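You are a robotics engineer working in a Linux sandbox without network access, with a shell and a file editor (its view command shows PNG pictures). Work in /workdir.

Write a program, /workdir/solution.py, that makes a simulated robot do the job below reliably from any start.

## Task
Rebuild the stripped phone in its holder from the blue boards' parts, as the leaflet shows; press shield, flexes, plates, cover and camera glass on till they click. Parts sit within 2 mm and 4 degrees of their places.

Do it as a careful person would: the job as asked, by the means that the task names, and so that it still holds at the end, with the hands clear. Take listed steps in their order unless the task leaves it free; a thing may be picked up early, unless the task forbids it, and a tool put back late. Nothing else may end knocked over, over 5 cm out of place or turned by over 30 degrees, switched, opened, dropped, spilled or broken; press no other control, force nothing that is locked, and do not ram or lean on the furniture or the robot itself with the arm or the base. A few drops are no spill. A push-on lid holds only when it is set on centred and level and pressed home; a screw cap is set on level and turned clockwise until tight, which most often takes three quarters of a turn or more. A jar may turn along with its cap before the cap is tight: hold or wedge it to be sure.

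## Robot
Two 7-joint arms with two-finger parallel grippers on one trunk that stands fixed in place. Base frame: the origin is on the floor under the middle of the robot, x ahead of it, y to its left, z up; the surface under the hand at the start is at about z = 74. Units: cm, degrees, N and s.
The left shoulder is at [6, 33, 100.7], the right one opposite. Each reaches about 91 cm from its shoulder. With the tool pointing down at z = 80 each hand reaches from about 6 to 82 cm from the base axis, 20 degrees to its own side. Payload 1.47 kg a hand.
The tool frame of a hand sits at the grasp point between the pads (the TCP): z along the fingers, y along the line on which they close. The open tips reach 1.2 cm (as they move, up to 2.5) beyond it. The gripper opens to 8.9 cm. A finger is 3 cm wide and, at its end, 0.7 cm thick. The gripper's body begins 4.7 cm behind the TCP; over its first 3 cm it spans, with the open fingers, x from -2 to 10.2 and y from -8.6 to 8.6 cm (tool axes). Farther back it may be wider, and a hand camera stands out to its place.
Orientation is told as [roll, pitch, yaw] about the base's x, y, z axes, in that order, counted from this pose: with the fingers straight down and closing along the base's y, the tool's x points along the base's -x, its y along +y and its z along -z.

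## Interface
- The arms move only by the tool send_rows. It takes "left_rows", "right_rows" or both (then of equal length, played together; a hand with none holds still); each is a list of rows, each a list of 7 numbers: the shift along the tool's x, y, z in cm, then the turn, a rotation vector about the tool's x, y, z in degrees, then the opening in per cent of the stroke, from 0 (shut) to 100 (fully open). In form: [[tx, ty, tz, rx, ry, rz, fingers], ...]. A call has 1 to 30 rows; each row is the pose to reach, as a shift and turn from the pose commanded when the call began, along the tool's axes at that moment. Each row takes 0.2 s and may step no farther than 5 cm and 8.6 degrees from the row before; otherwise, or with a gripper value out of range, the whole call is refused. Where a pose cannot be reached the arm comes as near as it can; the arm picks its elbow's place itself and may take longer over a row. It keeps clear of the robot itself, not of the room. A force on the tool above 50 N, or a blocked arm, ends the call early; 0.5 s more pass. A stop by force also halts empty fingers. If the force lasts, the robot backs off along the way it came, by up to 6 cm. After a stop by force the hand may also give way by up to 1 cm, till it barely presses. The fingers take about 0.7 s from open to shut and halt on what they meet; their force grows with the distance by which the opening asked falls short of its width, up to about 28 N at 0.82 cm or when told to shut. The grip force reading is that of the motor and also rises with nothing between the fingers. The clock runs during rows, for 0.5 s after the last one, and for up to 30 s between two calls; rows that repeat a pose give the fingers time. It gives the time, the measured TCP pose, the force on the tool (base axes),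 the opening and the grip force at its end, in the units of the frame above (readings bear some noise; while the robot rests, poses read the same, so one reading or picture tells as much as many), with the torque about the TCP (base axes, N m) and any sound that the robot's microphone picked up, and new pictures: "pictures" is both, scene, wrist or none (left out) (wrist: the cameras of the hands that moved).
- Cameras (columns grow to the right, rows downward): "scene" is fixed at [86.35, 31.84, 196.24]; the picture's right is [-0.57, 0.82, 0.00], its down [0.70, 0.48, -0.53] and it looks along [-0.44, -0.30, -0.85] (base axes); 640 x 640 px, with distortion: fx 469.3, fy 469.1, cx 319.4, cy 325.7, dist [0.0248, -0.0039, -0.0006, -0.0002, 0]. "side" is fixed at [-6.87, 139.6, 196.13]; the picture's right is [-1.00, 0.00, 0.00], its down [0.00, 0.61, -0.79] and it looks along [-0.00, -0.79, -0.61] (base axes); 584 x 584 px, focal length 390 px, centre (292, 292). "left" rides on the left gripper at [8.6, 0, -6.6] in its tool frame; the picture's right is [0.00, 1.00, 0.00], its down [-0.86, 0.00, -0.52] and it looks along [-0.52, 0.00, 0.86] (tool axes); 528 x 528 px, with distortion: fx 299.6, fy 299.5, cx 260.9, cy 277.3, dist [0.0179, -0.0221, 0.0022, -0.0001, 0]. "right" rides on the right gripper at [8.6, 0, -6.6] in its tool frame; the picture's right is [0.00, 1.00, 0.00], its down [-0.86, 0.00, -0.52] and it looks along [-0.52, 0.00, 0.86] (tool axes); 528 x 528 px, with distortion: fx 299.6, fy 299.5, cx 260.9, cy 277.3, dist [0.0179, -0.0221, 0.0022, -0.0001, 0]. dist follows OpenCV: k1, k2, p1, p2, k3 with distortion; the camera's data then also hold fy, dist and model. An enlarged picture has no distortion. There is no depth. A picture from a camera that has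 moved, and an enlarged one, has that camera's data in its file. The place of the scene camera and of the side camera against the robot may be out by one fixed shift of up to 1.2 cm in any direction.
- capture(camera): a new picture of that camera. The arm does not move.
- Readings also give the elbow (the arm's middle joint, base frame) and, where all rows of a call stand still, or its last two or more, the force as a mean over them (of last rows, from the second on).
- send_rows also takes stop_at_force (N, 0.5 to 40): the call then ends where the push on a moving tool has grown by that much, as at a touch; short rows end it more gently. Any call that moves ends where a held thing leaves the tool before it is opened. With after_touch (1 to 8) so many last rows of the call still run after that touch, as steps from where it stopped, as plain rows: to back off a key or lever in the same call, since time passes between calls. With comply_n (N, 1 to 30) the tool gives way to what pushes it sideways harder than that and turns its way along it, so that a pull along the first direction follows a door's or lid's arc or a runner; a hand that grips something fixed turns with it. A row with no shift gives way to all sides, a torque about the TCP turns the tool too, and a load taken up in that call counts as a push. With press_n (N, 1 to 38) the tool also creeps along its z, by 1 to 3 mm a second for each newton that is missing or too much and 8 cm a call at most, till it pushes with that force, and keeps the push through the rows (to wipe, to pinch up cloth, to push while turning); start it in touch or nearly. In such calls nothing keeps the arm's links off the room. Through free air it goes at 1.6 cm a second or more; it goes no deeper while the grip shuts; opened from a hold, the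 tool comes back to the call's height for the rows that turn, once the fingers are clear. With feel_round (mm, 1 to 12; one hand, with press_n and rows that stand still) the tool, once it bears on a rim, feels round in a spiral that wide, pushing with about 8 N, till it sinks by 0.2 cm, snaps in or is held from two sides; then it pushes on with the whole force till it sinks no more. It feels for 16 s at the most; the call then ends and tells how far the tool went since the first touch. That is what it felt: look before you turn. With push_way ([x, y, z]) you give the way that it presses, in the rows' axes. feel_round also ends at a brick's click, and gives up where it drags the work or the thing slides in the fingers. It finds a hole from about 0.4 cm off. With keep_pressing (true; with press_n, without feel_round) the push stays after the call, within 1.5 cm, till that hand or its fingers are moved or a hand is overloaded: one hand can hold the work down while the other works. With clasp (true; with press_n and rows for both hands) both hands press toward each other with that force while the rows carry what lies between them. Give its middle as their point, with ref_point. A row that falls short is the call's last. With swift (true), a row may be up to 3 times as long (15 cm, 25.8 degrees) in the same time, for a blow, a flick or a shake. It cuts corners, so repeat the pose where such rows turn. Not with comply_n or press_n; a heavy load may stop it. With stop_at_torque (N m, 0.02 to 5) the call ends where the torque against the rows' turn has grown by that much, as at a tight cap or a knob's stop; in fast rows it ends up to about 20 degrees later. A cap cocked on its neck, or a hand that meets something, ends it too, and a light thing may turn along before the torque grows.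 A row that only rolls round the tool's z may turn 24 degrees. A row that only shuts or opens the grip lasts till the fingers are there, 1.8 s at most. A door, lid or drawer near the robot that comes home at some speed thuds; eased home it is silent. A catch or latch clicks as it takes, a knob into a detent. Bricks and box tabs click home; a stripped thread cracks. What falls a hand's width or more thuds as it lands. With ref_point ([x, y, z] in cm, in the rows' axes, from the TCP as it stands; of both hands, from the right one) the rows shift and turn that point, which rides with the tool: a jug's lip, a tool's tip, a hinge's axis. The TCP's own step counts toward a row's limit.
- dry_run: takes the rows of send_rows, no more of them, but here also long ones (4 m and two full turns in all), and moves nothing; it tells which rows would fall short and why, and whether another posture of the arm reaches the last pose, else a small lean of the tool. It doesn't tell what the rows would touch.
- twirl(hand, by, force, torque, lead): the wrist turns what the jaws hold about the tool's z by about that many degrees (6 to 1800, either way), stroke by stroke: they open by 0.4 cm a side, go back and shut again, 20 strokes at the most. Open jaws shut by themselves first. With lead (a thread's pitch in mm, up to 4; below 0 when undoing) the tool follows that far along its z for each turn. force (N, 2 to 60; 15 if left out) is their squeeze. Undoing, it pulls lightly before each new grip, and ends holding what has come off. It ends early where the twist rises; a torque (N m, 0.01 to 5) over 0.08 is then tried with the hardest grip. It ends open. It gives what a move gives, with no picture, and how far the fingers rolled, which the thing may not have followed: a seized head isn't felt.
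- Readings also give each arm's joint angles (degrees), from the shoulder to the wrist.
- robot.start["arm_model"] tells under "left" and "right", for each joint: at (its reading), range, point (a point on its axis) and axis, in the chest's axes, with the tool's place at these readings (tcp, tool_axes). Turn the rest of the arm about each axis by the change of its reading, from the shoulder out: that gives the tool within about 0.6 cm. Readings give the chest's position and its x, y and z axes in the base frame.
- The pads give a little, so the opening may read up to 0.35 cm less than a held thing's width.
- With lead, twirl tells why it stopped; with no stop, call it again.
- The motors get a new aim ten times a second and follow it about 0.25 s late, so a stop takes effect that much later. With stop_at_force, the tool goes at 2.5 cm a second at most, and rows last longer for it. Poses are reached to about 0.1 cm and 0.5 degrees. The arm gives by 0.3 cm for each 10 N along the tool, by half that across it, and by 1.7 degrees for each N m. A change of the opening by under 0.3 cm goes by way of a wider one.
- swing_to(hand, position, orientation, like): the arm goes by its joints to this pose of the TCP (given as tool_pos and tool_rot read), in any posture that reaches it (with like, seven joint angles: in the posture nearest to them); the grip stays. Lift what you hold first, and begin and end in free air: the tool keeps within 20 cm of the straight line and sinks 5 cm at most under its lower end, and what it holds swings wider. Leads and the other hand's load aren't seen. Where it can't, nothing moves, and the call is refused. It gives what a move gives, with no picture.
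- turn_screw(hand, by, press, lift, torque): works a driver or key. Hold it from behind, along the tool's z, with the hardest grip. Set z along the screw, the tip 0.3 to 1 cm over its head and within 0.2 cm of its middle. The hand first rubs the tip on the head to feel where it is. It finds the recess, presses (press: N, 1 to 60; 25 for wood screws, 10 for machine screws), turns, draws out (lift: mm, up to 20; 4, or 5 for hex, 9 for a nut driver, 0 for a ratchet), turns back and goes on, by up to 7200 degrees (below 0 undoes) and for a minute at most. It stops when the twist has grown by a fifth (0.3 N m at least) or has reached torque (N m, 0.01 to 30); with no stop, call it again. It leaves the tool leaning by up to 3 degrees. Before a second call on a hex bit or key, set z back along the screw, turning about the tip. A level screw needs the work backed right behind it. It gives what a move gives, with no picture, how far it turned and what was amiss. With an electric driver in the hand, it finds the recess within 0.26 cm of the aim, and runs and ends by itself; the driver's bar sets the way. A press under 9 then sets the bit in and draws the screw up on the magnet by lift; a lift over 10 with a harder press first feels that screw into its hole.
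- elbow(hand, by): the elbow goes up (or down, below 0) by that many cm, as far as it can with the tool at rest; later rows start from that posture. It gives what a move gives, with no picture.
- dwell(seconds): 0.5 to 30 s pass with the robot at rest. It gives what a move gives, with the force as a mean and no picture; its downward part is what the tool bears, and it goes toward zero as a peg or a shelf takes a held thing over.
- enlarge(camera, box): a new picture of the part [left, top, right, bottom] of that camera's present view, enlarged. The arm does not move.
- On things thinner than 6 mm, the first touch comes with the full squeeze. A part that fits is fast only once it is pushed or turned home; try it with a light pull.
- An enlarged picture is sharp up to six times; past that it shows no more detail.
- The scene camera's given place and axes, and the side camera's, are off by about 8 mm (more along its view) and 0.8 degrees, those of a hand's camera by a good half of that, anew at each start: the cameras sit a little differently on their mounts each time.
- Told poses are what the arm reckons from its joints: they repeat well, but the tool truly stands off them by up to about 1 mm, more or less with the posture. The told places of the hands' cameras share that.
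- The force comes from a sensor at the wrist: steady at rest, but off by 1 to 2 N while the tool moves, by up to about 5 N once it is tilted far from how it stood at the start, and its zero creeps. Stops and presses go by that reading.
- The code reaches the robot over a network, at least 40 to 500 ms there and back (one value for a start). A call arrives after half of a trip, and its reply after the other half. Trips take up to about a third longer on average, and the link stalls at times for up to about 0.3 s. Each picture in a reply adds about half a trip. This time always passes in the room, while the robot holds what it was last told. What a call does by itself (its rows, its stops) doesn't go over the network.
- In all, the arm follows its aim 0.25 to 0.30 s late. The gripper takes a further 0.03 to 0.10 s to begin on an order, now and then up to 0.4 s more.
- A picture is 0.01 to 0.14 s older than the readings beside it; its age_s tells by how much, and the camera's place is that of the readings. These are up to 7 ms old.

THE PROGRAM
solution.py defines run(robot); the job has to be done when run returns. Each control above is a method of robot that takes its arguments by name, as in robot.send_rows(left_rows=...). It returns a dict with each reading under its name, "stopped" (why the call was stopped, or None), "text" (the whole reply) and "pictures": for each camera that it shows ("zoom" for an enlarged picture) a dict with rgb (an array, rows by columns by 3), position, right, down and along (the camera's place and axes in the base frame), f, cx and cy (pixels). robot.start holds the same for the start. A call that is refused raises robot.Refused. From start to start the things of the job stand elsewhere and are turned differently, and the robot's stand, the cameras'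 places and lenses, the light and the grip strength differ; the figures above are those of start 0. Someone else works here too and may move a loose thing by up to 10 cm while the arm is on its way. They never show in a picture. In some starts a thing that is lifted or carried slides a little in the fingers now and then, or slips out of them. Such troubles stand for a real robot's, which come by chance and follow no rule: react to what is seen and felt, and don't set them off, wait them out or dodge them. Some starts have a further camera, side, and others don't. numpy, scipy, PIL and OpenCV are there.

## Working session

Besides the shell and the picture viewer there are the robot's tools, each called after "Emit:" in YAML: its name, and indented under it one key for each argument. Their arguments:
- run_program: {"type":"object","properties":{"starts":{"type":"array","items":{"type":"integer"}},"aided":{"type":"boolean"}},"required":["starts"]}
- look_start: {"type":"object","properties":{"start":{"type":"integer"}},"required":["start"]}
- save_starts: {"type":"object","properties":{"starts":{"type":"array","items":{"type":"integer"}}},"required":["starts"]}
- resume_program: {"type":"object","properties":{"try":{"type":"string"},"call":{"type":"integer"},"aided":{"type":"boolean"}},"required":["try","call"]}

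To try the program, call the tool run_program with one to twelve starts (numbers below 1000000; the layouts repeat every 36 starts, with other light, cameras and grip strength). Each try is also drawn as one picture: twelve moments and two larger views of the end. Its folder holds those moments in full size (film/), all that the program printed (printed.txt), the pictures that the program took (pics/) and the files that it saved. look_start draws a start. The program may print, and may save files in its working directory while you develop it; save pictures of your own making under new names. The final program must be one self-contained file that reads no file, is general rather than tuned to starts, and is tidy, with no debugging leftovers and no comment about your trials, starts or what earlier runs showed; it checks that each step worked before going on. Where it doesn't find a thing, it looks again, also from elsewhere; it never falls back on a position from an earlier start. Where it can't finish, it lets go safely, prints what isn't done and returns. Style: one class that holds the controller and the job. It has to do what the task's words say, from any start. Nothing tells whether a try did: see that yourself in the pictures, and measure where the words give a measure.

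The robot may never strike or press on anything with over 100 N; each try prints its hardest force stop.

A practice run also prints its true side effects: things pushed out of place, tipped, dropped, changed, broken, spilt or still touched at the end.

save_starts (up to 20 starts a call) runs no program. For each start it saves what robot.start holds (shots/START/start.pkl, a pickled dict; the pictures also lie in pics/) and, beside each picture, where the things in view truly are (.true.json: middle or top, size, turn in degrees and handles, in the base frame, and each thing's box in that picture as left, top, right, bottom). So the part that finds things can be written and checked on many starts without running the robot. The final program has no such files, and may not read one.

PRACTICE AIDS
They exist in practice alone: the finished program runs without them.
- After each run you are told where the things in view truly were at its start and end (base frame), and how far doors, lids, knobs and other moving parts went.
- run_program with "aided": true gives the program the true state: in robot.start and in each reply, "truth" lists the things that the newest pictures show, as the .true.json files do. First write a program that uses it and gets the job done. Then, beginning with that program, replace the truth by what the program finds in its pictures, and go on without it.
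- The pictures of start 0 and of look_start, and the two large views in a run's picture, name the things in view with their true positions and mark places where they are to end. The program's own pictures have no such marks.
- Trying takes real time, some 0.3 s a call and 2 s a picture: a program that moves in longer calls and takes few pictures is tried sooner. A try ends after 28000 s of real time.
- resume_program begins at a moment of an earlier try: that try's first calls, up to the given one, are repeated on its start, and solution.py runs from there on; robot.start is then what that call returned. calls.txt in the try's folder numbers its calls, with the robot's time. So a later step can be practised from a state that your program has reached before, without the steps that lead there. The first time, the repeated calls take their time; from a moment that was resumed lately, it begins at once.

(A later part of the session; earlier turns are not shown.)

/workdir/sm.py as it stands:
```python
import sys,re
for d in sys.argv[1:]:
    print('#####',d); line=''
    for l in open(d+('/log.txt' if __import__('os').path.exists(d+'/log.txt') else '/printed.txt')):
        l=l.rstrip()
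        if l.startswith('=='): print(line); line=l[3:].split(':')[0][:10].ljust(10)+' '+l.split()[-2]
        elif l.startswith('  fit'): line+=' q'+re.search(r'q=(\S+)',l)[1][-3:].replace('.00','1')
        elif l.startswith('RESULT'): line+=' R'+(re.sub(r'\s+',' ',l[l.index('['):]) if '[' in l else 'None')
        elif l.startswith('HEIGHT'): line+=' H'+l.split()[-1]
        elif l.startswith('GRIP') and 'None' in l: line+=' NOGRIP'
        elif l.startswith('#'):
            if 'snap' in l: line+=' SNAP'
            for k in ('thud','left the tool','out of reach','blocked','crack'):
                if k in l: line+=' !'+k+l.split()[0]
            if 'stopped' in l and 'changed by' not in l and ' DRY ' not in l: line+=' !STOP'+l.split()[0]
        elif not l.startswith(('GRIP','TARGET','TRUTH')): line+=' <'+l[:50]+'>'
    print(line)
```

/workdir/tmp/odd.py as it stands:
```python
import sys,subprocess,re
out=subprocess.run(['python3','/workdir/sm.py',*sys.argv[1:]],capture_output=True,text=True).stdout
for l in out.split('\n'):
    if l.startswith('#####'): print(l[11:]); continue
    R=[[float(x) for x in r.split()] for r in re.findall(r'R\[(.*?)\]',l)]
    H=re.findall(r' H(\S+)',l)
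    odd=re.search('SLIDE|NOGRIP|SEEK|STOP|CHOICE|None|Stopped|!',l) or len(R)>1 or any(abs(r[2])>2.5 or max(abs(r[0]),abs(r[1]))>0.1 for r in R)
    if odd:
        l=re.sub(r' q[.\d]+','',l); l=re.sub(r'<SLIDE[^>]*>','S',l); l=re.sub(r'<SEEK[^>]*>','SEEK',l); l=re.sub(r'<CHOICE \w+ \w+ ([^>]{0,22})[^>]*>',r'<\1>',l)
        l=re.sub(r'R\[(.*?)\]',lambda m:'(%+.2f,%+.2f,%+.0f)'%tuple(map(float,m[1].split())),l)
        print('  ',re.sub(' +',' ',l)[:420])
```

Emit:
run_program:
  starts: [123,124,125,126,127,128,129,130,131,132,133,134]

```text
start 123: the program ran to its end; ended at 760 s after 510 calls; force stops 0; side effects: none; picture: runs/037_start123/film.png
truly, at the start (base frame, cm): green main board middle [65.5, 24.5, 75.5], turned -85.0 degrees; blue dock board middle [57.5, -11.2, 75.5], turned -117.0 degrees; ear speaker middle [57.9, 25.0, 75.5], turned -85.0 degrees; front camera middle [58.3, 20.8, 75.6], turned -85.0 degrees; main camera middle [58.7, 16.6, 75.7], turned -85.0 degrees; wide camera middle [62.5, 17.0, 75.7], turned -85.0 degrees; speaker box middle [55.1, -16.0, 75.6], turned -117.0 degrees; coin motor middle [53.1, -19.9, 75.5], turned -117.0 degrees; headphone jack middle [51.3, -23.5, 75.6], turned -117.0 degrees; slim battery middle [62.2, -15.1, 75.5], turned -117.0 degrees; charging coil middle [57.0, -23.9, 75.4], turned -117.0 degrees; chip shield middle [66.8, 18.6, 75.3], turned -85.0 degrees; long flex middle [66.8, -18.8, 75.2], turned -117.0 degrees; battery flex middle [61.2, -26.7, 75.2], turned -117.0 degrees; board cover plate middle [72.5, 24.3, 75.4], turned -85.0 degrees; dock cover plate middle [74.0, 18.6, 75.4], turned -85.0 degrees
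truly, at the end (base frame, cm): green main board middle [73.7, 7.4, 75.8], turned -90.0 degrees; blue dock board middle [74.5, -1.7, 75.9], turned -91.0 degrees; ear speaker middle [74.3, 9.5, 75.9], turned -90.0 degrees; front camera middle [72.4, 9.5, 75.9], turned -90.0 degrees; main camera middle [76.5, 9.3, 76.0], turned -91.0 degrees; wide camera middle [76.5, 7.8, 76.0], turned -89.0 degrees; slim battery middle [74.1, 2.7, 75.9], turned -90.0 degrees; charging coil middle [73.2, 1.9, 76.2], turned -90.0 degrees; chip shield middle [73.7, 7.9, 76.0], turned -89.0 degrees; long flex middle [74.8, 2.7, 76.0], turned -90.0 degrees; board cover plate middle [73.8, 8.0, 76.4], turned -89.0 degrees; dock cover plate middle [74.5, -1.8, 76.4], turned -90.0 degrees; purple back cover middle [74.5, 3.5, 76.1], turned -90.0 degrees; camera glass middle [76.4, 8.5, 76.7], turned -90.0 degrees; fingerprint reader middle [64.2, 37.3, 75.5], turned -90.0 degrees; large blue parts board middle [64.8, -22.3, 75.0], turned -117.0 degrees
The phone is rebuilt.

start 124: the program ran to its end; ended at 919 s after 639 calls; force stops 0; side effects: none; picture: runs/037_start124/film.png
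truly, at the start (base frame, cm): green main board middle [63.5, 30.6, 75.5], turned -91.0 degrees; blue dock board middle [49.8, -10.4, 75.5], turned -91.0 degrees; ear speaker middle [56.0, 31.9, 75.5], turned -91.0 degrees; front camera middle [55.9, 27.8, 75.6], turned -91.0 degrees; main camera middle [55.8, 23.6, 75.7], turned -91.0 degrees; wide camera middle [59.7, 23.5, 75.7], turned -91.0 degrees; speaker box middle [49.8, -15.8, 75.6], turned -91.0 degrees; coin motor middle [49.7, -20.2, 75.5], turned -91.0 degrees; headphone jack middle [49.7, -24.2, 75.6], turned -91.0 degrees; slim battery middle [55.8, -11.9, 75.5], turned -91.0 degrees; charging coil middle [55.0, -22.0, 75.4], turned -91.0 degrees; chip shield middle [64.2, 24.6, 75.3], turned -91.0 degrees; long flex middle [61.5, -13.1, 75.2], turned -91.0 degrees; battery flex middle [60.0, -22.7, 75.2], turned -91.0 degrees; board cover plate middle [70.5, 29.6, 75.4], turned -91.0 degrees; dock cover plate middle [71.4, 23.8, 75.4], turned -91.0 degrees
truly, at the end (base frame, cm): green main board middle [68.7, 12.4, 75.8], turned -90.0 degrees; blue dock board middle [60.7, 16.4, 74.2], turned 180.0 degrees; ear speaker middle [58.8, 8.7, 74.2], turned 129.0 degrees; main camera middle [55.8, 23.6, 75.7], turned -91.0 degrees; wide camera middle [59.7, 23.5, 75.7], turned -91.0 degrees; speaker box middle [49.8, -15.8, 75.6], turned -91.0 degrees; coin motor middle [49.7, -20.2, 75.5], turned -91.0 degrees; headphone jack middle [49.7, -24.2, 75.6], turned -91.0 degrees; slim battery middle [55.8, -11.9, 75.5], turned -91.0 degrees; charging coil middle [55.0, -22.0, 75.4], turned -91.0 degrees; chip shield middle [64.2, 24.6, 75.3], turned -91.0 degrees; long flex middle [61.5, -13.1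, 75.2], turned -91.0 degrees; battery flex middle [60.0, -22.7, 75.2], turned -91.0 degrees; board cover plate middle [70.5, 29.6, 75.4], turned -91.0 degrees; dock cover plate middle [71.4, 23.8, 75.4], turned -91.0 degrees; purple back cover middle [69.6, -17.2, 75.8], turned -91.0 degrees
Stopped: the front camera does not go home
Not fitted: front camera, ear speaker, wide camera, main camera, coin motor, headphone jack, speaker box, battery, chip shield, battery flex, long flex, charging coil, dock plate, board plate, back cover, camera glass

start 125: the program ran to its end; ended at 654 s after 502 calls; force stops 0; side effects: none; picture: runs/037_start125/film.png
truly, at the start (base frame, cm): green main board middle [68.3, 26.0, 75.5], turned -88.0 degrees; blue dock board middle [57.0, -20.5, 75.5], turned -69.0 degrees; ear speaker middle [60.8, 26.9, 75.5], turned -88.0 degrees; main camera middle [61.0, 18.5, 75.7], turned -88.0 degrees; wide camera middle [64.9, 18.7, 75.7], turned -88.0 degrees; speaker box middle [58.9, -25.5, 75.6], turned -69.0 degrees; coin motor middle [60.5, -29.6, 75.5], turned -69.0 degrees; headphone jack middle [61.9, -33.4, 75.6], turned -69.0 degrees; slim battery middle [63.1, -19.6, 75.5], turned -69.0 degrees; charging coil middle [66.1, -29.4, 75.4], turned -69.0 degrees; chip shield middle [69.3, 20.0, 75.3], turned -88.0 degrees; long flex middle [68.8, -18.7, 75.2], turned -69.0 degrees; battery flex middle [71.0, -28.2, 75.2], turned -69.0 degrees; board cover plate middle [75.3, 25.4, 75.4], turned -88.0 degrees; dock cover plate middle [76.5, 19.6, 75.4], turned -88.0 degrees; purple back cover middle [77.9, -19.5, 75.8], turned -69.0 degrees
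truly, at the end (base frame, cm): green main board middle [73.7, 7.4, 75.8], turned -90.0 degrees; ear speaker middle [74.3, 9.5, 75.9], turned -90.0 degrees; front camera middle [72.5, 9.5, 75.9], turned -90.0 degrees; main camera middle [76.5, 9.3, 76.0], turned -90.0 degrees; wide camera middle [76.5, 7.8, 76.0], turned -89.0 degrees; slim battery middle [74.2, 2.7, 75.9], turned -90.0 degrees; chip shield middle [73.7, 7.9, 76.0], turned -90.0 degrees; long flex middle [74.8, 2.7, 76.0], turned -90.0 degrees; board cover plate middle [73.8, 8.0, 76.4], turned -90.0 degrees; dock cover plate middle [74.5, -1.8, 76.4], turned -91.0 degrees; purple back cover middle [74.5, 3.5, 76.1], turned -90.0 degrees; camera glass middle [76.5, 8.5, 76.7], turned -89.0 degrees; fingerprint reader middle [64.2, 37.3, 75.5], turned -90.0 degrees; stop sleeve middle [68.5, 35.1, 75.3], turned -90.0 degrees; earpiece middle [64.2, 42.3, 75.5], turned -90.0 degrees; stop sleeve middle [68.5, 39.9, 75.3], turned -90.0 degrees
The phone is rebuilt.

start 126: the program ran to its end; ended at 608 s after 479 calls; force stops 0; side effects: none; picture: runs/037_start126/film.png
truly, at the start (base frame, cm): green main board middle [61.8, 30.4, 75.5], turned -93.0 degrees; blue dock board middle [49.3, -10.4, 75.5], turned -95.0 degrees; ear speaker middle [54.4, 32.0, 75.5], turned -93.0 degrees; front camera middle [54.2, 27.8, 75.6], turned -93.0 degrees; main camera middle [53.9, 23.7, 75.7], turned -93.0 degrees; wide camera middle [57.8, 23.4, 75.7], turned -93.0 degrees; speaker box middle [48.9, -15.8, 75.6], turned -95.0 degrees; coin motor middle [48.5, -20.2, 75.5], turned -95.0 degrees; headphone jack middle [48.2, -24.2, 75.6], turned -95.0 degrees; slim battery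 middle [55.2, -12.3, 75.5], turned -95.0 degrees; charging coil middle [53.7, -22.4, 75.4], turned -95.0 degrees; chip shield middle [62.3, 24.4, 75.3], turned -93.0 degrees; long flex middle [60.8, -13.9, 75.2], turned -95.0 degrees; battery flex middle [58.6, -23.4, 75.2], turned -95.0 degrees; board cover plate middle [68.8, 29.3, 75.4], turned -93.0 degrees; dock cover plate middle [69.5, 23.4, 75.4], turned -93.0 degrees
truly, at the end (base frame, cm): green main board middle [68.8, 12.4, 75.8], turned -90.0 degrees; blue dock board middle [69.6, 3.3, 75.9], turned -90.0 degrees; ear speaker middle [69.4, 14.5, 75.9], turned -90.0 degrees; main camera middle [71.5, 14.3, 76.0], turned -90.0 degrees; wide camera middle [71.5, 12.8, 76.0], turned -90.0 degrees; slim battery middle [69.2, 7.7, 75.9], turned -90.0 degrees; chip shield middle [68.8, 12.9, 76.0], turned -90.0 degrees; long flex middle [69.8, 7.7, 76.0], turned -90.0 degrees; board cover plate middle [68.8, 13.0, 76.4], turned -89.0 degrees; dock cover plate middle [69.5, 3.2, 76.4], turned -90.0 degrees; purple back cover middle [69.5, 8.5, 76.1], turned -90.0 degrees; camera glass middle [71.5, 13.5, 76.7], turned -90.0 degrees; fingerprint reader middle [59.2, 42.3, 75.5], turned -90.0 degrees; small blue parts board middle [65.7, 27.2, 74.6], turned -93.0 degrees; stop sleeve middle [63.5, 40.1, 75.3], turned -90.0 degrees; large blue parts board middle [60.3, -17.9, 75.0], turned -95.0 degrees
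The phone is rebuilt.

start 127: the program ran to its end; ended at 687 s after 494 calls; force stops 0; side effects: none; picture: runs/037_start127/film.png
truly, at the start (base frame, cm): green main board middle [65.9, 30.0, 75.5], turned -83.0 degrees; blue dock board middle [56.7, -8.7, 75.5], turned -111.0 degrees; ear speaker middle [58.3, 30.3, 75.5], turned -83.0 degrees; front camera middle [58.8, 26.1, 75.6], turned -83.0 degrees; main camera middle [59.3, 21.9, 75.7], turned -83.0 degrees; wide camera middle [63.2, 22.4, 75.7], turned -83.0 degrees; speaker box middle [54.8, -13.8, 75.6], turned -111.0 degrees; coin motor middle [53.3, -17.9, 75.5], turned -111.0 degrees; headphone jack middle [51.9, -21.7, 75.6], turned -111.0 degrees; slim battery middle [61.8, -12.2, 75.5], turned -111.0 degrees; charging coil middle [57.6, -21.5, 75.4], turned -111.0 degrees; chip shield middle [67.4, 24.1, 75.3], turned -83.0 degrees; long flex middle [66.8, -15.3, 75.2], turned -111.0 degrees; battery flex middle [62.1, -23.8, 75.2], turned -111.0 degrees; board cover plate middle [72.9, 30.0, 75.4], turned -83.0 degrees; dock cover plate middle [74.6, 24.4, 75.4], turned -83.0 degrees
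truly, at the end (base frame, cm): green main board middle [68.7, 12.4, 75.8], turned -90.0 degrees; blue dock board middle [69.5, 3.3, 75.9], turned -91.0 degrees; ear speaker middle [69.3, 14.5, 75.9], turned -90.0 degrees; front camera middle [67.4, 14.5, 75.9], turned -90.0 degrees; main camera middle [71.4, 14.3, 76.0], turned -90.0 degrees; wide camera middle [71.4, 12.8, 76.0], turned -90.0 degrees; speaker box middle [67.5, 3.3, 75.9], turned -90.0 degrees; slim battery middle [69.1, 7.7, 75.9], turned -90.0 degrees; chip shield middle [68.7, 12.9, 76.0], turned -90.0 degrees; long flex middle [69.8, 7.7, 76.0], turned -89.0 degrees; board cover plate middle [68.7, 13.0, 76.4], turned -90.0 degrees; dock cover plate middle [69.5, 3.2, 76.4], turned -89.0 degrees; purple back cover middle [69.5, 8.5, 76.1], turned -90.0 degrees; camera glass middle [71.4, 13.5, 76.7], turned -90.0 degrees; fingerprint reader middle [59.2, 42.3, 75.5], turned -90.0 degrees; stop sleeve middle [63.5, 40.1, 75.3], turned -90.0 degrees
The phone is rebuilt.

start 128: the program ran to its end; ended at 722 s after 480 calls; force stops 0; side effects: none; picture: runs/037_start128/film.png
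truly, at the start (base frame, cm): green main board middle [66.6, 25.4, 75.5], turned -84.0 degrees; blue dock board middle [54.7, -22.9, 75.5], turned -67.0 degrees; ear speaker middle [59.0, 25.8, 75.5], turned -84.0 degrees; front camera middle [59.4, 21.7, 75.6], turned -84.0 degrees; main camera middle [59.8, 17.5, 75.7], turned -84.0 degrees; wide camera middle [63.7, 17.9, 75.7], turned -84.0 degrees; speaker box middle [56.8, -27.9, 75.6], turned -67.0 degrees; coin motor middle [58.5, -31.9, 75.5], turned -67.0 degrees; headphone jack middle [60.1, -35.6, 75.6], turned -67.0 degrees; slim battery middle [60.7, -21.9, 75.5], turned -67.0 degrees; charging coil middle [64.1, -31.5, 75.4], turned -67.0 degrees; chip shield middle [68.0, 19.5, 75.3], turned -84.0 degrees; long flex middle [66.5, -20.7, 75.2], turned -67.0 degrees; battery flex middle [69.0, -30.1, 75.2], turned -67.0 degrees; board cover plate middle [73.6, 25.3, 75.4], turned -84.0 degrees; dock cover plate middle [75.2, 19.6, 75.4], turned -84.0 degrees
truly, at the end (base frame, cm): green main board middle [68.7, 7.4, 75.8], turned -89.0 degrees; ear speaker middle [69.3, 9.5, 75.9], turned -90.0 degrees; front camera middle [67.5, 9.5, 75.9], turned -90.0 degrees; main camera middle [71.5, 9.3, 76.0], turned -90.0 degrees; wide camera middle [71.5, 7.8, 76.0], turned -90.0 degrees; slim battery middle [69.1, 2.7, 75.9], turned -90.0 degrees; chip shield middle [68.7, 7.9, 76.0], turned -89.0 degrees; board cover plate middle [68.8, 8.0, 76.4], turned -89.0 degrees; dock cover plate middle [69.5, -1.8, 76.4], turned -91.0 degrees; purple back cover middle [69.5, 3.5, 76.1], turned -90.0 degrees; camera glass middle [71.4, 8.5, 76.7], turned -90.0 degrees; fingerprint reader middle [59.2,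 37.3, 75.5], turned -90.0 degrees; stop sleeve middle [63.5, 35.1, 75.3], turned -90.0 degrees; earpiece middle [59.2, 42.3, 75.5], turned -90.0 degrees; stop sleeve middle [63.5, 39.9, 75.3], turned -90.0 degrees; thumb nut middle [68.2, 34.5, 75.2], turned -90.0 degrees
The phone is rebuilt.

start 129: the program ran to its end; ended at 724 s after 492 calls; force stops 0; side effects: none; picture: runs/037_start129/film.png
truly, at the start (base frame, cm): green main board middle [66.0, 21.3, 75.5], turned -97.0 degrees; blue dock board middle [59.9, -16.0, 75.5], turned -105.0 degrees; ear speaker middle [58.7, 23.3, 75.5], turned -97.0 degrees; front camera middle [58.2, 19.2, 75.6], turned -97.0 degrees; main camera middle [57.8, 15.0, 75.7], turned -97.0 degrees; wide camera middle [61.6, 14.6, 75.7], turned -97.0 degrees; speaker box middle [58.5, -21.2, 75.6], turned -105.0 degrees; coin motor middle [57.3, -25.5, 75.5], turned -105.0 degrees; headphone jack middle [56.2, -29.3, 75.6], turned -105.0 degrees; slim battery middle [65.3, -19.0, 75.5], turned -105.0 degrees; charging coil middle [61.9, -28.6, 75.4], turned -105.0 degrees; chip shield middle [66.1, 15.3, 75.3], turned -97.0 degrees; long flex middle [70.5, -21.6, 75.2], turned -105.0 degrees; battery flex middle [66.6, -30.5, 75.2], turned -105.0 degrees; board cover plate middle [72.9, 19.7, 75.4], turned -97.0 degrees; dock cover plate middle [73.2, 13.8, 75.4], turned -97.0 degrees
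truly, at the end (base frame, cm): green main board middle [68.7, 2.4, 75.8], turned -90.0 degrees; ear speaker middle [69.3, 4.5, 75.9], turned -90.0 degrees; front camera middle [67.5, 4.5, 75.9], turned -90.0 degrees; main camera middle [71.5, 4.3, 76.0], turned -90.0 degrees; wide camera middle [71.4, 2.8, 76.0], turned -90.0 degrees; slim battery middle [69.1, -2.3, 75.9], turned -90.0 degrees; charging coil middle [68.2, -3.2, 76.2], turned -90.0 degrees; chip shield middle [68.7, 2.9, 76.0], turned -90.0 degrees; long flex middle [69.8, -2.3, 76.0], turned -90.0 degrees; board cover plate middle [68.8, 3.0, 76.4], turned -90.0 degrees; dock cover plate middle [69.5, -6.8, 76.4], turned -90.0 degrees; purple back cover middle [69.5, -1.5, 76.1], turned -90.0 degrees; camera glass middle [71.4, 3.5, 76.7], turned -89.0 degrees; fingerprint reader middle [59.2, 32.3, 75.5], turned -90.0 degrees; earpiece middle [59.2, 37.3, 75.5], turned -90.0 degrees; stop sleeve middle [63.5, 30.1, 75.3], turned -90.0 degrees
The phone is rebuilt.

start 130: the program ran to its end; ended at 639 s after 479 calls; force stops 0; side effects: none; picture: runs/037_start130/film.png
truly, at the start (base frame, cm): green main board middle [62.7, 30.3, 75.5], turned -91.0 degrees; blue dock board middle [56.4, -6.3, 75.5], turned -99.0 degrees; ear speaker middle [55.2, 31.7, 75.5], turned -91.0 degrees; front camera middle [55.2, 27.5, 75.6], turned -91.0 degrees; main camera middle [55.1, 23.3, 75.7], turned -91.0 degrees; wide camera middle [59.0, 23.2, 75.7], turned -91.0 degrees; speaker box middle [55.6, -11.7, 75.6], turned -99.0 degrees; coin motor middle [54.9, -16.0, 75.5], turned -99.0 degrees; headphone jack middle [54.3, -20.0, 75.6], turned -99.0 degrees; slim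 battery middle [62.1, -8.6, 75.5], turned -99.0 degrees; charging coil middle [59.9, -18.6, 75.4], turned -99.0 degrees; chip shield middle [63.4, 24.3, 75.3], turned -91.0 degrees; long flex middle [67.6, -10.6, 75.2], turned -99.0 degrees; battery flex middle [64.7, -19.9, 75.2], turned -99.0 degrees; board cover plate middle [69.7, 29.4, 75.4], turned -91.0 degrees; dock cover plate middle [70.6, 23.6, 75.4], turned -91.0 degrees
truly, at the end (base frame, cm): green main board middle [68.7, 12.4, 75.8], turned -91.0 degrees; blue dock board middle [69.5, 3.2, 75.9], turned -90.0 degrees; main camera middle [71.4, 14.3, 76.0], turned -90.0 degrees; wide camera middle [71.4, 12.8, 76.0], turned -90.0 degrees; speaker box middle [67.5, 3.3, 75.9], turned -90.0 degrees; slim battery middle [69.1, 7.7, 75.9], turned -90.0 degrees; charging coil middle [68.2, 6.9, 76.2], turned -90.0 degrees; chip shield middle [68.7, 12.9, 76.0], turned -90.0 degrees; long flex middle [69.8, 7.7, 76.0], turned -89.0 degrees; board cover plate middle [68.7, 13.0, 76.4], turned -90.0 degrees; dock cover plate middle [69.5, 3.2, 76.4], turned -90.0 degrees; purple back cover middle [69.5, 8.5, 76.1], turned -90.0 degrees; camera glass middle [71.4, 13.5, 76.7], turned -88.0 degrees; fingerprint reader middle [59.2, 42.3, 75.5], turned -90.0 degrees; stop sleeve middle [63.5, 40.1, 75.3], turned -90.0 degrees; small blue parts board middle [66.7, 27.3, 74.6], turned -91.0 degrees
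The phone is rebuilt.

start 131: the program ran to its end; ended at 716 s after 503 calls; force stops 0; side effects: none; picture: runs/037_start131/film.png
truly, at the start (base frame, cm): green main board middle [69.3, 26.8, 75.5], turned -89.0 degrees; blue dock board middle [57.5, -8.9, 75.5], turned -103.0 degrees; ear speaker middle [61.8, 27.9, 75.5], turned -89.0 degrees; front camera middle [61.9, 23.7, 75.6], turned -89.0 degrees; main camera middle [61.9, 19.5, 75.7], turned -89.0 degrees; wide camera middle [65.8, 19.6, 75.7], turned -89.0 degrees; speaker box middle [56.2, -14.2, 75.6], turned -103.0 degrees; coin motor middle [55.2, -18.4, 75.5], turned -103.0 degrees; headphone jack middle [54.3, -22.3, 75.6], turned -103.0 degrees; slim battery middle [63.0, -11.6, 75.5], turned -103.0 degrees; charging coil middle [60.0, -21.4, 75.4], turned -103.0 degrees; chip shield middle [70.2, 20.9, 75.3], turned -89.0 degrees; long flex middle [68.3, -14.1, 75.2], turned -103.0 degrees; battery flex middle [64.7, -23.1, 75.2], turned -103.0 degrees; board cover plate middle [76.3, 26.1, 75.4], turned -89.0 degrees; dock cover plate middle [77.4, 20.4, 75.4], turned -89.0 degrees
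truly, at the end (base frame, cm): green main board middle [73.7, 7.3, 75.8], turned -90.0 degrees; blue dock board middle [74.5, -1.7, 75.9], turned -90.0 degrees; ear speaker middle [74.3, 9.4, 75.9], turned -90.0 degrees; front camera middle [72.5, 9.5, 75.9], turned -89.0 degrees; main camera middle [76.5, 9.2, 76.0], turned -90.0 degrees; wide camera middle [76.5, 7.7, 76.0], turned -90.0 degrees; speaker box middle [72.5, -1.7, 75.9], turned -89.0 degrees; slim battery middle [74.2, 2.7, 75.9], turned -90.0 degrees; charging coil middle [73.2, 1.8, 76.2], turned -90.0 degrees; chip shield middle [73.7, 7.8, 76.0], turned -92.0 degrees; long flex middle [74.8, 2.7, 76.0], turned -90.0 degrees; board cover plate middle [73.8, 8.0, 76.4], turned -90.0 degrees; dock cover plate middle [74.5, -1.8, 76.4], turned -90.0 degrees; purple back cover middle [74.5, 3.5, 76.1], turned -90.0 degrees; camera glass middle [76.5, 8.5, 76.7], turned -89.0 degrees; fingerprint reader middle [64.2, 37.3, 75.5], turned -90.0 degrees
The phone is rebuilt.

start 132: the program ran to its end; ended at 252 s after 180 calls; force stops 0; side effects: none; picture: runs/037_start132/film.png
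truly, at the start (base frame, cm): green main board middle [67.3, 21.6, 75.5], turned -87.0 degrees; blue dock board middle [61.5, -14.1, 75.5], turned -104.0 degrees; ear speaker middle [59.7, 22.4, 75.5], turned -87.0 degrees; front camera middle [59.9, 18.2, 75.6], turned -87.0 degrees; main camera middle [60.1, 14.0, 75.7], turned -87.0 degrees; wide camera middle [64.0, 14.2, 75.7], turned -87.0 degrees; speaker box middle [60.2, -19.3, 75.6], turned -104.0 degrees; coin motor middle [59.1, -23.6, 75.5], turned -104.0 degrees; headphone jack middle [58.1, -27.5, 75.6], turned -104.0 degrees; slim battery middle [66.9, -16.9, 75.5], turned -104.0 degrees; charging coil middle [63.8, -26.6, 75.4], turned -104.0 degrees; chip shield middle [68.4, 15.6, 75.3], turned -87.0 degrees; long flex middle [72.2, -19.4, 75.2], turned -104.0 degrees; battery flex middle [68.5, -28.4, 75.2], turned -104.0 degrees; board cover plate middle [74.3, 21.1, 75.4], turned -87.0 degrees; dock cover plate middle [75.6, 15.4, 75.4], turned -87.0 degrees
truly, at the end (base frame, cm): green main board middle [73.8, 2.4, 75.8], turned -90.0 degrees; blue dock board middle [69.1, -9.6, 74.9], turned -155.0 degrees; ear speaker middle [59.7, 22.4, 75.5], turned -87.0 degrees; front camera middle [59.9, 18.2, 75.6], turned -87.0 degrees; main camera middle [60.1, 14.0, 75.7], turned -87.0 degrees; wide camera middle [64.0, 14.2, 75.7], turned -87.0 degrees; speaker box middle [60.2, -19.3, 75.6], turned -104.0 degrees; coin motor middle [59.1, -23.6, 75.5], turned -104.0 degrees; headphone jack middle [58.1, -27.5, 75.6], turned -104.0 degrees; slim battery middle [66.9, -16.9, 75.5], turned -104.0 degrees; charging coil middle [63.8, -26.6, 75.4], turned -104.0 degrees; chip shield middle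 [68.4, 15.6, 75.3], turned -87.0 degrees; long flex middle [72.2, -19.4, 75.2], turned -104.0 degrees; battery flex middle [68.5, -28.4, 75.2], turned -104.0 degrees; board cover plate middle [74.3, 21.1, 75.4], turned -87.0 degrees; dock cover plate middle [75.6, 15.4, 75.4], turned -87.0 degrees
Stopped: the dock board is not found lying where it can be gripped
Not fitted: dock board, front camera, ear speaker, wide camera, main camera, coin motor, headphone jack, speaker box, battery, chip shield, battery flex, long flex, charging coil, dock plate, board plate, back cover, camera glass

start 133: the program ran to its end; ended at 598 s after 478 calls; force stops 0; side effects: none; picture: runs/037_start133/film.png
truly, at the start (base frame, cm): green main board middle [57.8, 29.2, 75.5], turned -82.0 degrees; blue dock board middle [55.2, -17.9, 75.5], turned -66.0 degrees; ear speaker middle [50.2, 29.4, 75.5], turned -82.0 degrees; front camera middle [50.8, 25.2, 75.6], turned -82.0 degrees; main camera middle [51.4, 21.1, 75.7], turned -82.0 degrees; wide camera middle [55.2, 21.6, 75.7], turned -82.0 degrees; speaker box middle [57.4, -22.8, 75.6], turned -66.0 degrees; coin motor middle [59.2, -26.8, 75.5], turned -66.0 degrees; headphone jack middle [60.9, -30.5, 75.6], turned -66.0 degrees; slim battery middle [61.3, -16.7, 75.5], turned -66.0 degrees; charging coil middle [64.8, -26.3, 75.4], turned -66.0 degrees; chip shield middle [59.4, 23.4, 75.3], turned -82.0 degrees; long flex middle [66.9, -15.4, 75.2], turned -66.0 degrees; battery flex middle [69.6, -24.8, 75.2], turned -66.0 degrees; board cover plate middle [64.9, 29.4, 75.4], turned -82.0 degrees; dock cover plate middle [66.6, 23.7, 75.4], turned -82.0 degrees
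truly, at the end (base frame, cm): green main board middle [68.7, 12.3, 75.8], turned -90.0 degrees; front camera middle [67.5, 14.5, 75.9], turned -90.0 degrees; main camera middle [71.5, 14.3, 76.0], turned -90.0 degrees; wide camera middle [71.5, 12.8, 76.0], turned -90.0 degrees; slim battery middle [69.1, 7.7, 75.9], turned -90.0 degrees; chip shield middle [68.7, 12.8, 76.0], turned -90.0 degrees; long flex middle [69.8, 7.7, 76.0], turned -91.0 degrees; board cover plate middle [68.7, 13.0, 76.4], turned -89.0 degrees; dock cover plate middle [69.5, 3.2, 76.4], turned -87.0 degrees; purple back cover middle [69.5, 8.5, 76.1], turned -90.0 degrees; camera glass middle [71.4, 13.5, 76.7], turned -89.0 degrees; small blue parts board middle [62.2, 26.8, 74.6], turned -82.0 degrees; fingerprint reader middle [59.2, 42.3, 75.5], turned -90.0 degrees; stop sleeve middle [63.5, 40.1, 75.3], turned -90.0 degrees; thumb nut middle [68.2, 39.5, 75.2], turned -90.0 degrees; stop sleeve middle [63.5, 44.9, 75.3], turned -90.0 degrees
The phone is rebuilt.

start 134: the program ran to its end; ended at 752 s after 498 calls; force stops 0; side effects: none; picture: runs/037_start134/film.png
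truly, at the start (base frame, cm): green main board middle [62.3, 30.5, 75.5], turned -84.0 degrees; blue dock board middle [60.6, -6.8, 75.5], turned -89.0 degrees; ear speaker middle [54.8, 30.9, 75.5], turned -84.0 degrees; front camera middle [55.2, 26.8, 75.6], turned -84.0 degrees; main camera middle [55.6, 22.6, 75.7], turned -84.0 degrees; wide camera middle [59.5, 23.0, 75.7], turned -84.0 degrees; speaker box middle [60.7, -12.2, 75.6], turned -89.0 degrees; coin motor middle [60.9, -16.6, 75.5], turned -89.0 degrees; headphone jack middle [60.9, -20.6, 75.6], turned -89.0 degrees; slim battery middle [66.7, -8.0, 75.5], turned -89.0 degrees; charging coil middle [66.2, -18.3, 75.4], turned -89.0 degrees; chip shield middle [63.8, 24.6, 75.3], turned -84.0 degrees; long flex middle [72.4, -9.1, 75.2], turned -89.0 degrees; battery flex middle [71.2, -18.7, 75.2], turned -89.0 degrees; board cover plate middle [69.4, 30.4, 75.4], turned -84.0 degrees; dock cover plate middle [71.0, 24.8, 75.4], turned -84.0 degrees
truly, at the end (base frame, cm): green main board middle [68.7, 12.4, 75.8], turned -90.0 degrees; blue dock board middle [69.6, 3.2, 75.9], turned -90.0 degrees; main camera middle [71.5, 14.3, 76.0], turned -90.0 degrees; wide camera middle [71.5, 12.7, 76.0], turned -90.0 degrees; speaker box middle [67.5, 3.3, 75.9], turned -90.0 degrees; slim battery middle [69.2, 7.7, 75.9], turned -90.0 degrees; charging coil middle [68.2, 6.8, 76.2], turned -90.0 degrees; chip shield middle [68.7, 12.9, 76.0], turned -89.0 degrees; long flex middle [69.8, 7.7, 76.0], turned -90.0 degrees; board cover plate middle [68.8, 13.0, 76.4], turned -90.0 degrees; dock cover plate middle [69.5, 3.2, 76.4], turned -90.0 degrees; purple back cover middle [69.5, 8.5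, 76.1], turned -90.0 degrees; camera glass middle [71.4, 13.5, 76.7], turned -90.0 degrees; fingerprint reader middle [59.2, 42.3, 75.5], turned -90.0 degrees; stop sleeve middle [63.5, 40.1, 75.3], turned -90.0 degrees; small blue parts board middle [66.6, 27.9, 74.6], turned -84.0 degrees
The phone is rebuilt.
```

```bash
cd /workdir && cp core.py core_v9.py; python3 tmp/odd.py runs/037_*
```

```text
037_start123
   review 262 (+0.01,+0.04,+0) (+0.02,+0.04,-0) (+0.03,+0.06,+0)
   review 368 (+0.02,-0.06,-0) (-0.00,-0.05,-0) (+0.05,-0.04,-0) (+0.05,-0.02,+1) (+0.03,-0.01,+1)
   dock plate 376 !left the tool#396 !STOP#396 (+0.05,-0.05,+0) SNAP H-0.008
   board plat 406 (+0.01,-0.12,+1) S SNAP H0.03 (+0.03,-0.08,+1) H0.017
   review 437 (+0.04,-0.05,+1) (+0.03,-0.05,-0) (-0.04,-0.00,+0)
   back cover 443 !left the tool#460 !STOP#460 (+0.04,+0.04,-0) H0.107 SNAP
   camera gla 467 (-0.03,-0.12,-4) <usual room 0.12 strain> (-0.01,-0.05,-0) SNAP H0.054 <The phone is rebuilt.>
037_start124
   dock board 61 !left the tool#73 !STOP#73 SEEK (-0.07,-0.28,-18) H0.459 <usual room 0.34 strain> (-0.01,+0.02,+1) H0.231 S HNone (-0.01,+0.01,+0) H0.241 S H-0.149 (+0.03,-0.26,+1) S H0.37 (+0.05,+0.00,+1) H0.282 S H0.232 H0.322 <usual room 0.2 strain > (-0.00,-0.00,+1) H0.245 S H-0.155 (+0.02,-0.27,+1) S H0.222 (-0.02,-0.01,-1) H-0.002
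   front came 205 !left the tool#217 !STOP#217 SEEK H0.169 <usual room -0.21 strai> (+0.01,-0.55,+0) S H0.064 (+0.01,-0.46,-0) S H0.031 (+0.05,-0.46,-1) S H0.22 (+0.03,-0.49,-0) S H0.109 H0.199 <usual room 0.27 strain> (+0.20,+0.08,+0) S H0.297 (+0.29,+0.01,-1) S H0.215 (+0.19,+0.12,+0) S H0.312 (+0.18,-0.18,+0) S HNone H0.058 <(-90, [0.0, 0.0, 0.22]> NOGRIP <REFUSED swing_to it found no way there; nothing mo> !thud#364
037_start125
   review 264 (-0.05,-0.06,+0) (-0.04,-0.03,-0) (+0.04,-0.00,-0)
   review 370 (+0.02,-0.05,+1) (+0.01,-0.06,-1) (+0.03,-0.00,-0) (+0.02,-0.01,+1) (+0.03,-0.03,+1)
   board plat 409 (-0.00,+0.07,-0) H0.181 S SNAP H-0.015 (-0.02,-0.14,-0) H0.009
   review 446 (-0.03,-0.04,+1) (+0.00,+0.02,+1) (-0.09,+0.02,-0)
037_start126
   review 263 (+0.03,+0.04,+0) (+0.03,+0.04,+0) (+0.06,+0.05,+0)
   review 368 (-0.00,+0.00,-0) (+0.01,-0.01,+0) (+0.03,+0.06,-0) (-0.02,+0.01,+1) (+0.02,+0.04,+0)
   review 423 (-0.01,-0.05,+0) (+0.01,-0.02,+0) (-0.00,-0.01,+0)
037_start127
   review 263 (-0.03,+0.03,+0) (-0.03,+0.01,-0) (+0.00,+0.02,-0)
   review 369 (+0.00,-0.05,-0) (+0.03,-0.03,-0) (+0.04,-0.03,+0) (-0.01,-0.04,+1) (+0.05,-0.02,+1)
   board plat 401 (-0.07,+0.07,+0) H0.186 S SNAP H0.026 (+0.04,-0.14,+0) H0.064
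   review 438 (+0.06,-0.06,-0) (+0.03,-0.09,+0) (+0.00,+0.02,+0)
037_start128
   review 264 (-0.01,-0.02,+0) (-0.02,+0.03,-1) (+0.01,+0.00,+0)
   review 369 (+0.02,-0.00,-0) (+0.01,-0.02,-0) (+0.01,+0.02,-0) (+0.02,+0.02,+1) (+0.07,+0.04,+1)
   review 424 (-0.00,-0.04,-0) (+0.02,-0.01,+0) (-0.01,-0.01,-0)
037_start129
   wide camer 129 (+0.01,-0.02,-0) H0.083 S H-0.158 (-0.01,+0.06,-0) H0.047
   review 275 (-0.00,+0.03,-0) (-0.01,+0.04,-0) (+0.06,+0.03,-0)
   review 381 (-0.03,-0.00,-0) (-0.03,+0.02,-0) (+0.00,-0.02,-0) (+0.03,-0.02,+1) (+0.01,-0.02,+1)
   review 436 (+0.03,+0.00,-0) (+0.04,+0.05,-0) (+0.09,+0.04,+0)
037_start130
   review 262 (-0.03,+0.03,-0) (+0.02,+0.01,-0) (+0.06,+0.02,-0)
   review 367 (+0.03,-0.01,-1) (+0.03,+0.02,+0) (+0.00,+0.03,-0) (+0.02,+0.02,+1) (+0.04,+0.04,+1)
   review 422 (-0.01,+0.01,-0) (-0.01,+0.05,+0) (-0.09,+0.08,-0)
037_start131
   coin motor 174 (+0.03,+0.04,+0) H0.107 S HNone (+0.01,-0.05,+0) H0.116 S HNone (+0.03,+0.03,+0) H0.075
   review 286 (-0.03,+0.05,+0) (-0.02,+0.06,-0) (-0.01,+0.07,-0)
   review 392 (+0.04,-0.04,-1) (+0.03,-0.02,-0) (+0.08,-0.01,-0) (+0.07,-0.04,+1) (+0.09,-0.04,+1)
   review 447 (+0.04,-0.02,+0) (+0.04,+0.04,-0) (+0.01,+0.04,-0)
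   back cover 453 !left the tool#470 !STOP#470 (-0.04,+0.05,+0) H0.15 SNAP
037_start132
   dock board 61 !left the tool#73 !STOP#73 SEEK SEEK SEEK SEEK HNone <Stopped: the dock board is not found lying where i> <Not fitted: dock board, front camera, ear speaker,>
037_start133
   review 262 (+0.01,+0.03,+0) (-0.03,+0.06,-0) (+0.01,+0.06,+0)
   review 367 (+0.03,-0.05,-0) (+0.01,+0.01,-0) (+0.03,-0.05,-0) (+0.01,-0.03,+1) (+0.01,-0.02,+0)
   dock plate 375 (+0.06,-0.01,+3) H0.049 SNAP
   review 422 (+0.07,-0.05,+0) (+0.08,-0.05,-0) (+0.04,+0.00,-0)
037_start134
   review 263 (-0.02,+0.02,+0) (+0.02,+0.05,-0) (+0.03,+0.06,+0)
   chip shiel 269 (-0.02,-0.01,+3) <usual room -0.22 strai> (-0.02,-0.01,+2) SNAP H0.025
   review 385 (-0.03,-0.01,-0) (-0.05,-0.02,-0) (+0.02,-0.00,-0) (-0.03,-0.06,+1) (-0.01,-0.01,+1)
   review 440 (+0.07,-0.07,+0) (+0.04,-0.03,+1) (+0.08,+0.01,+0)
```

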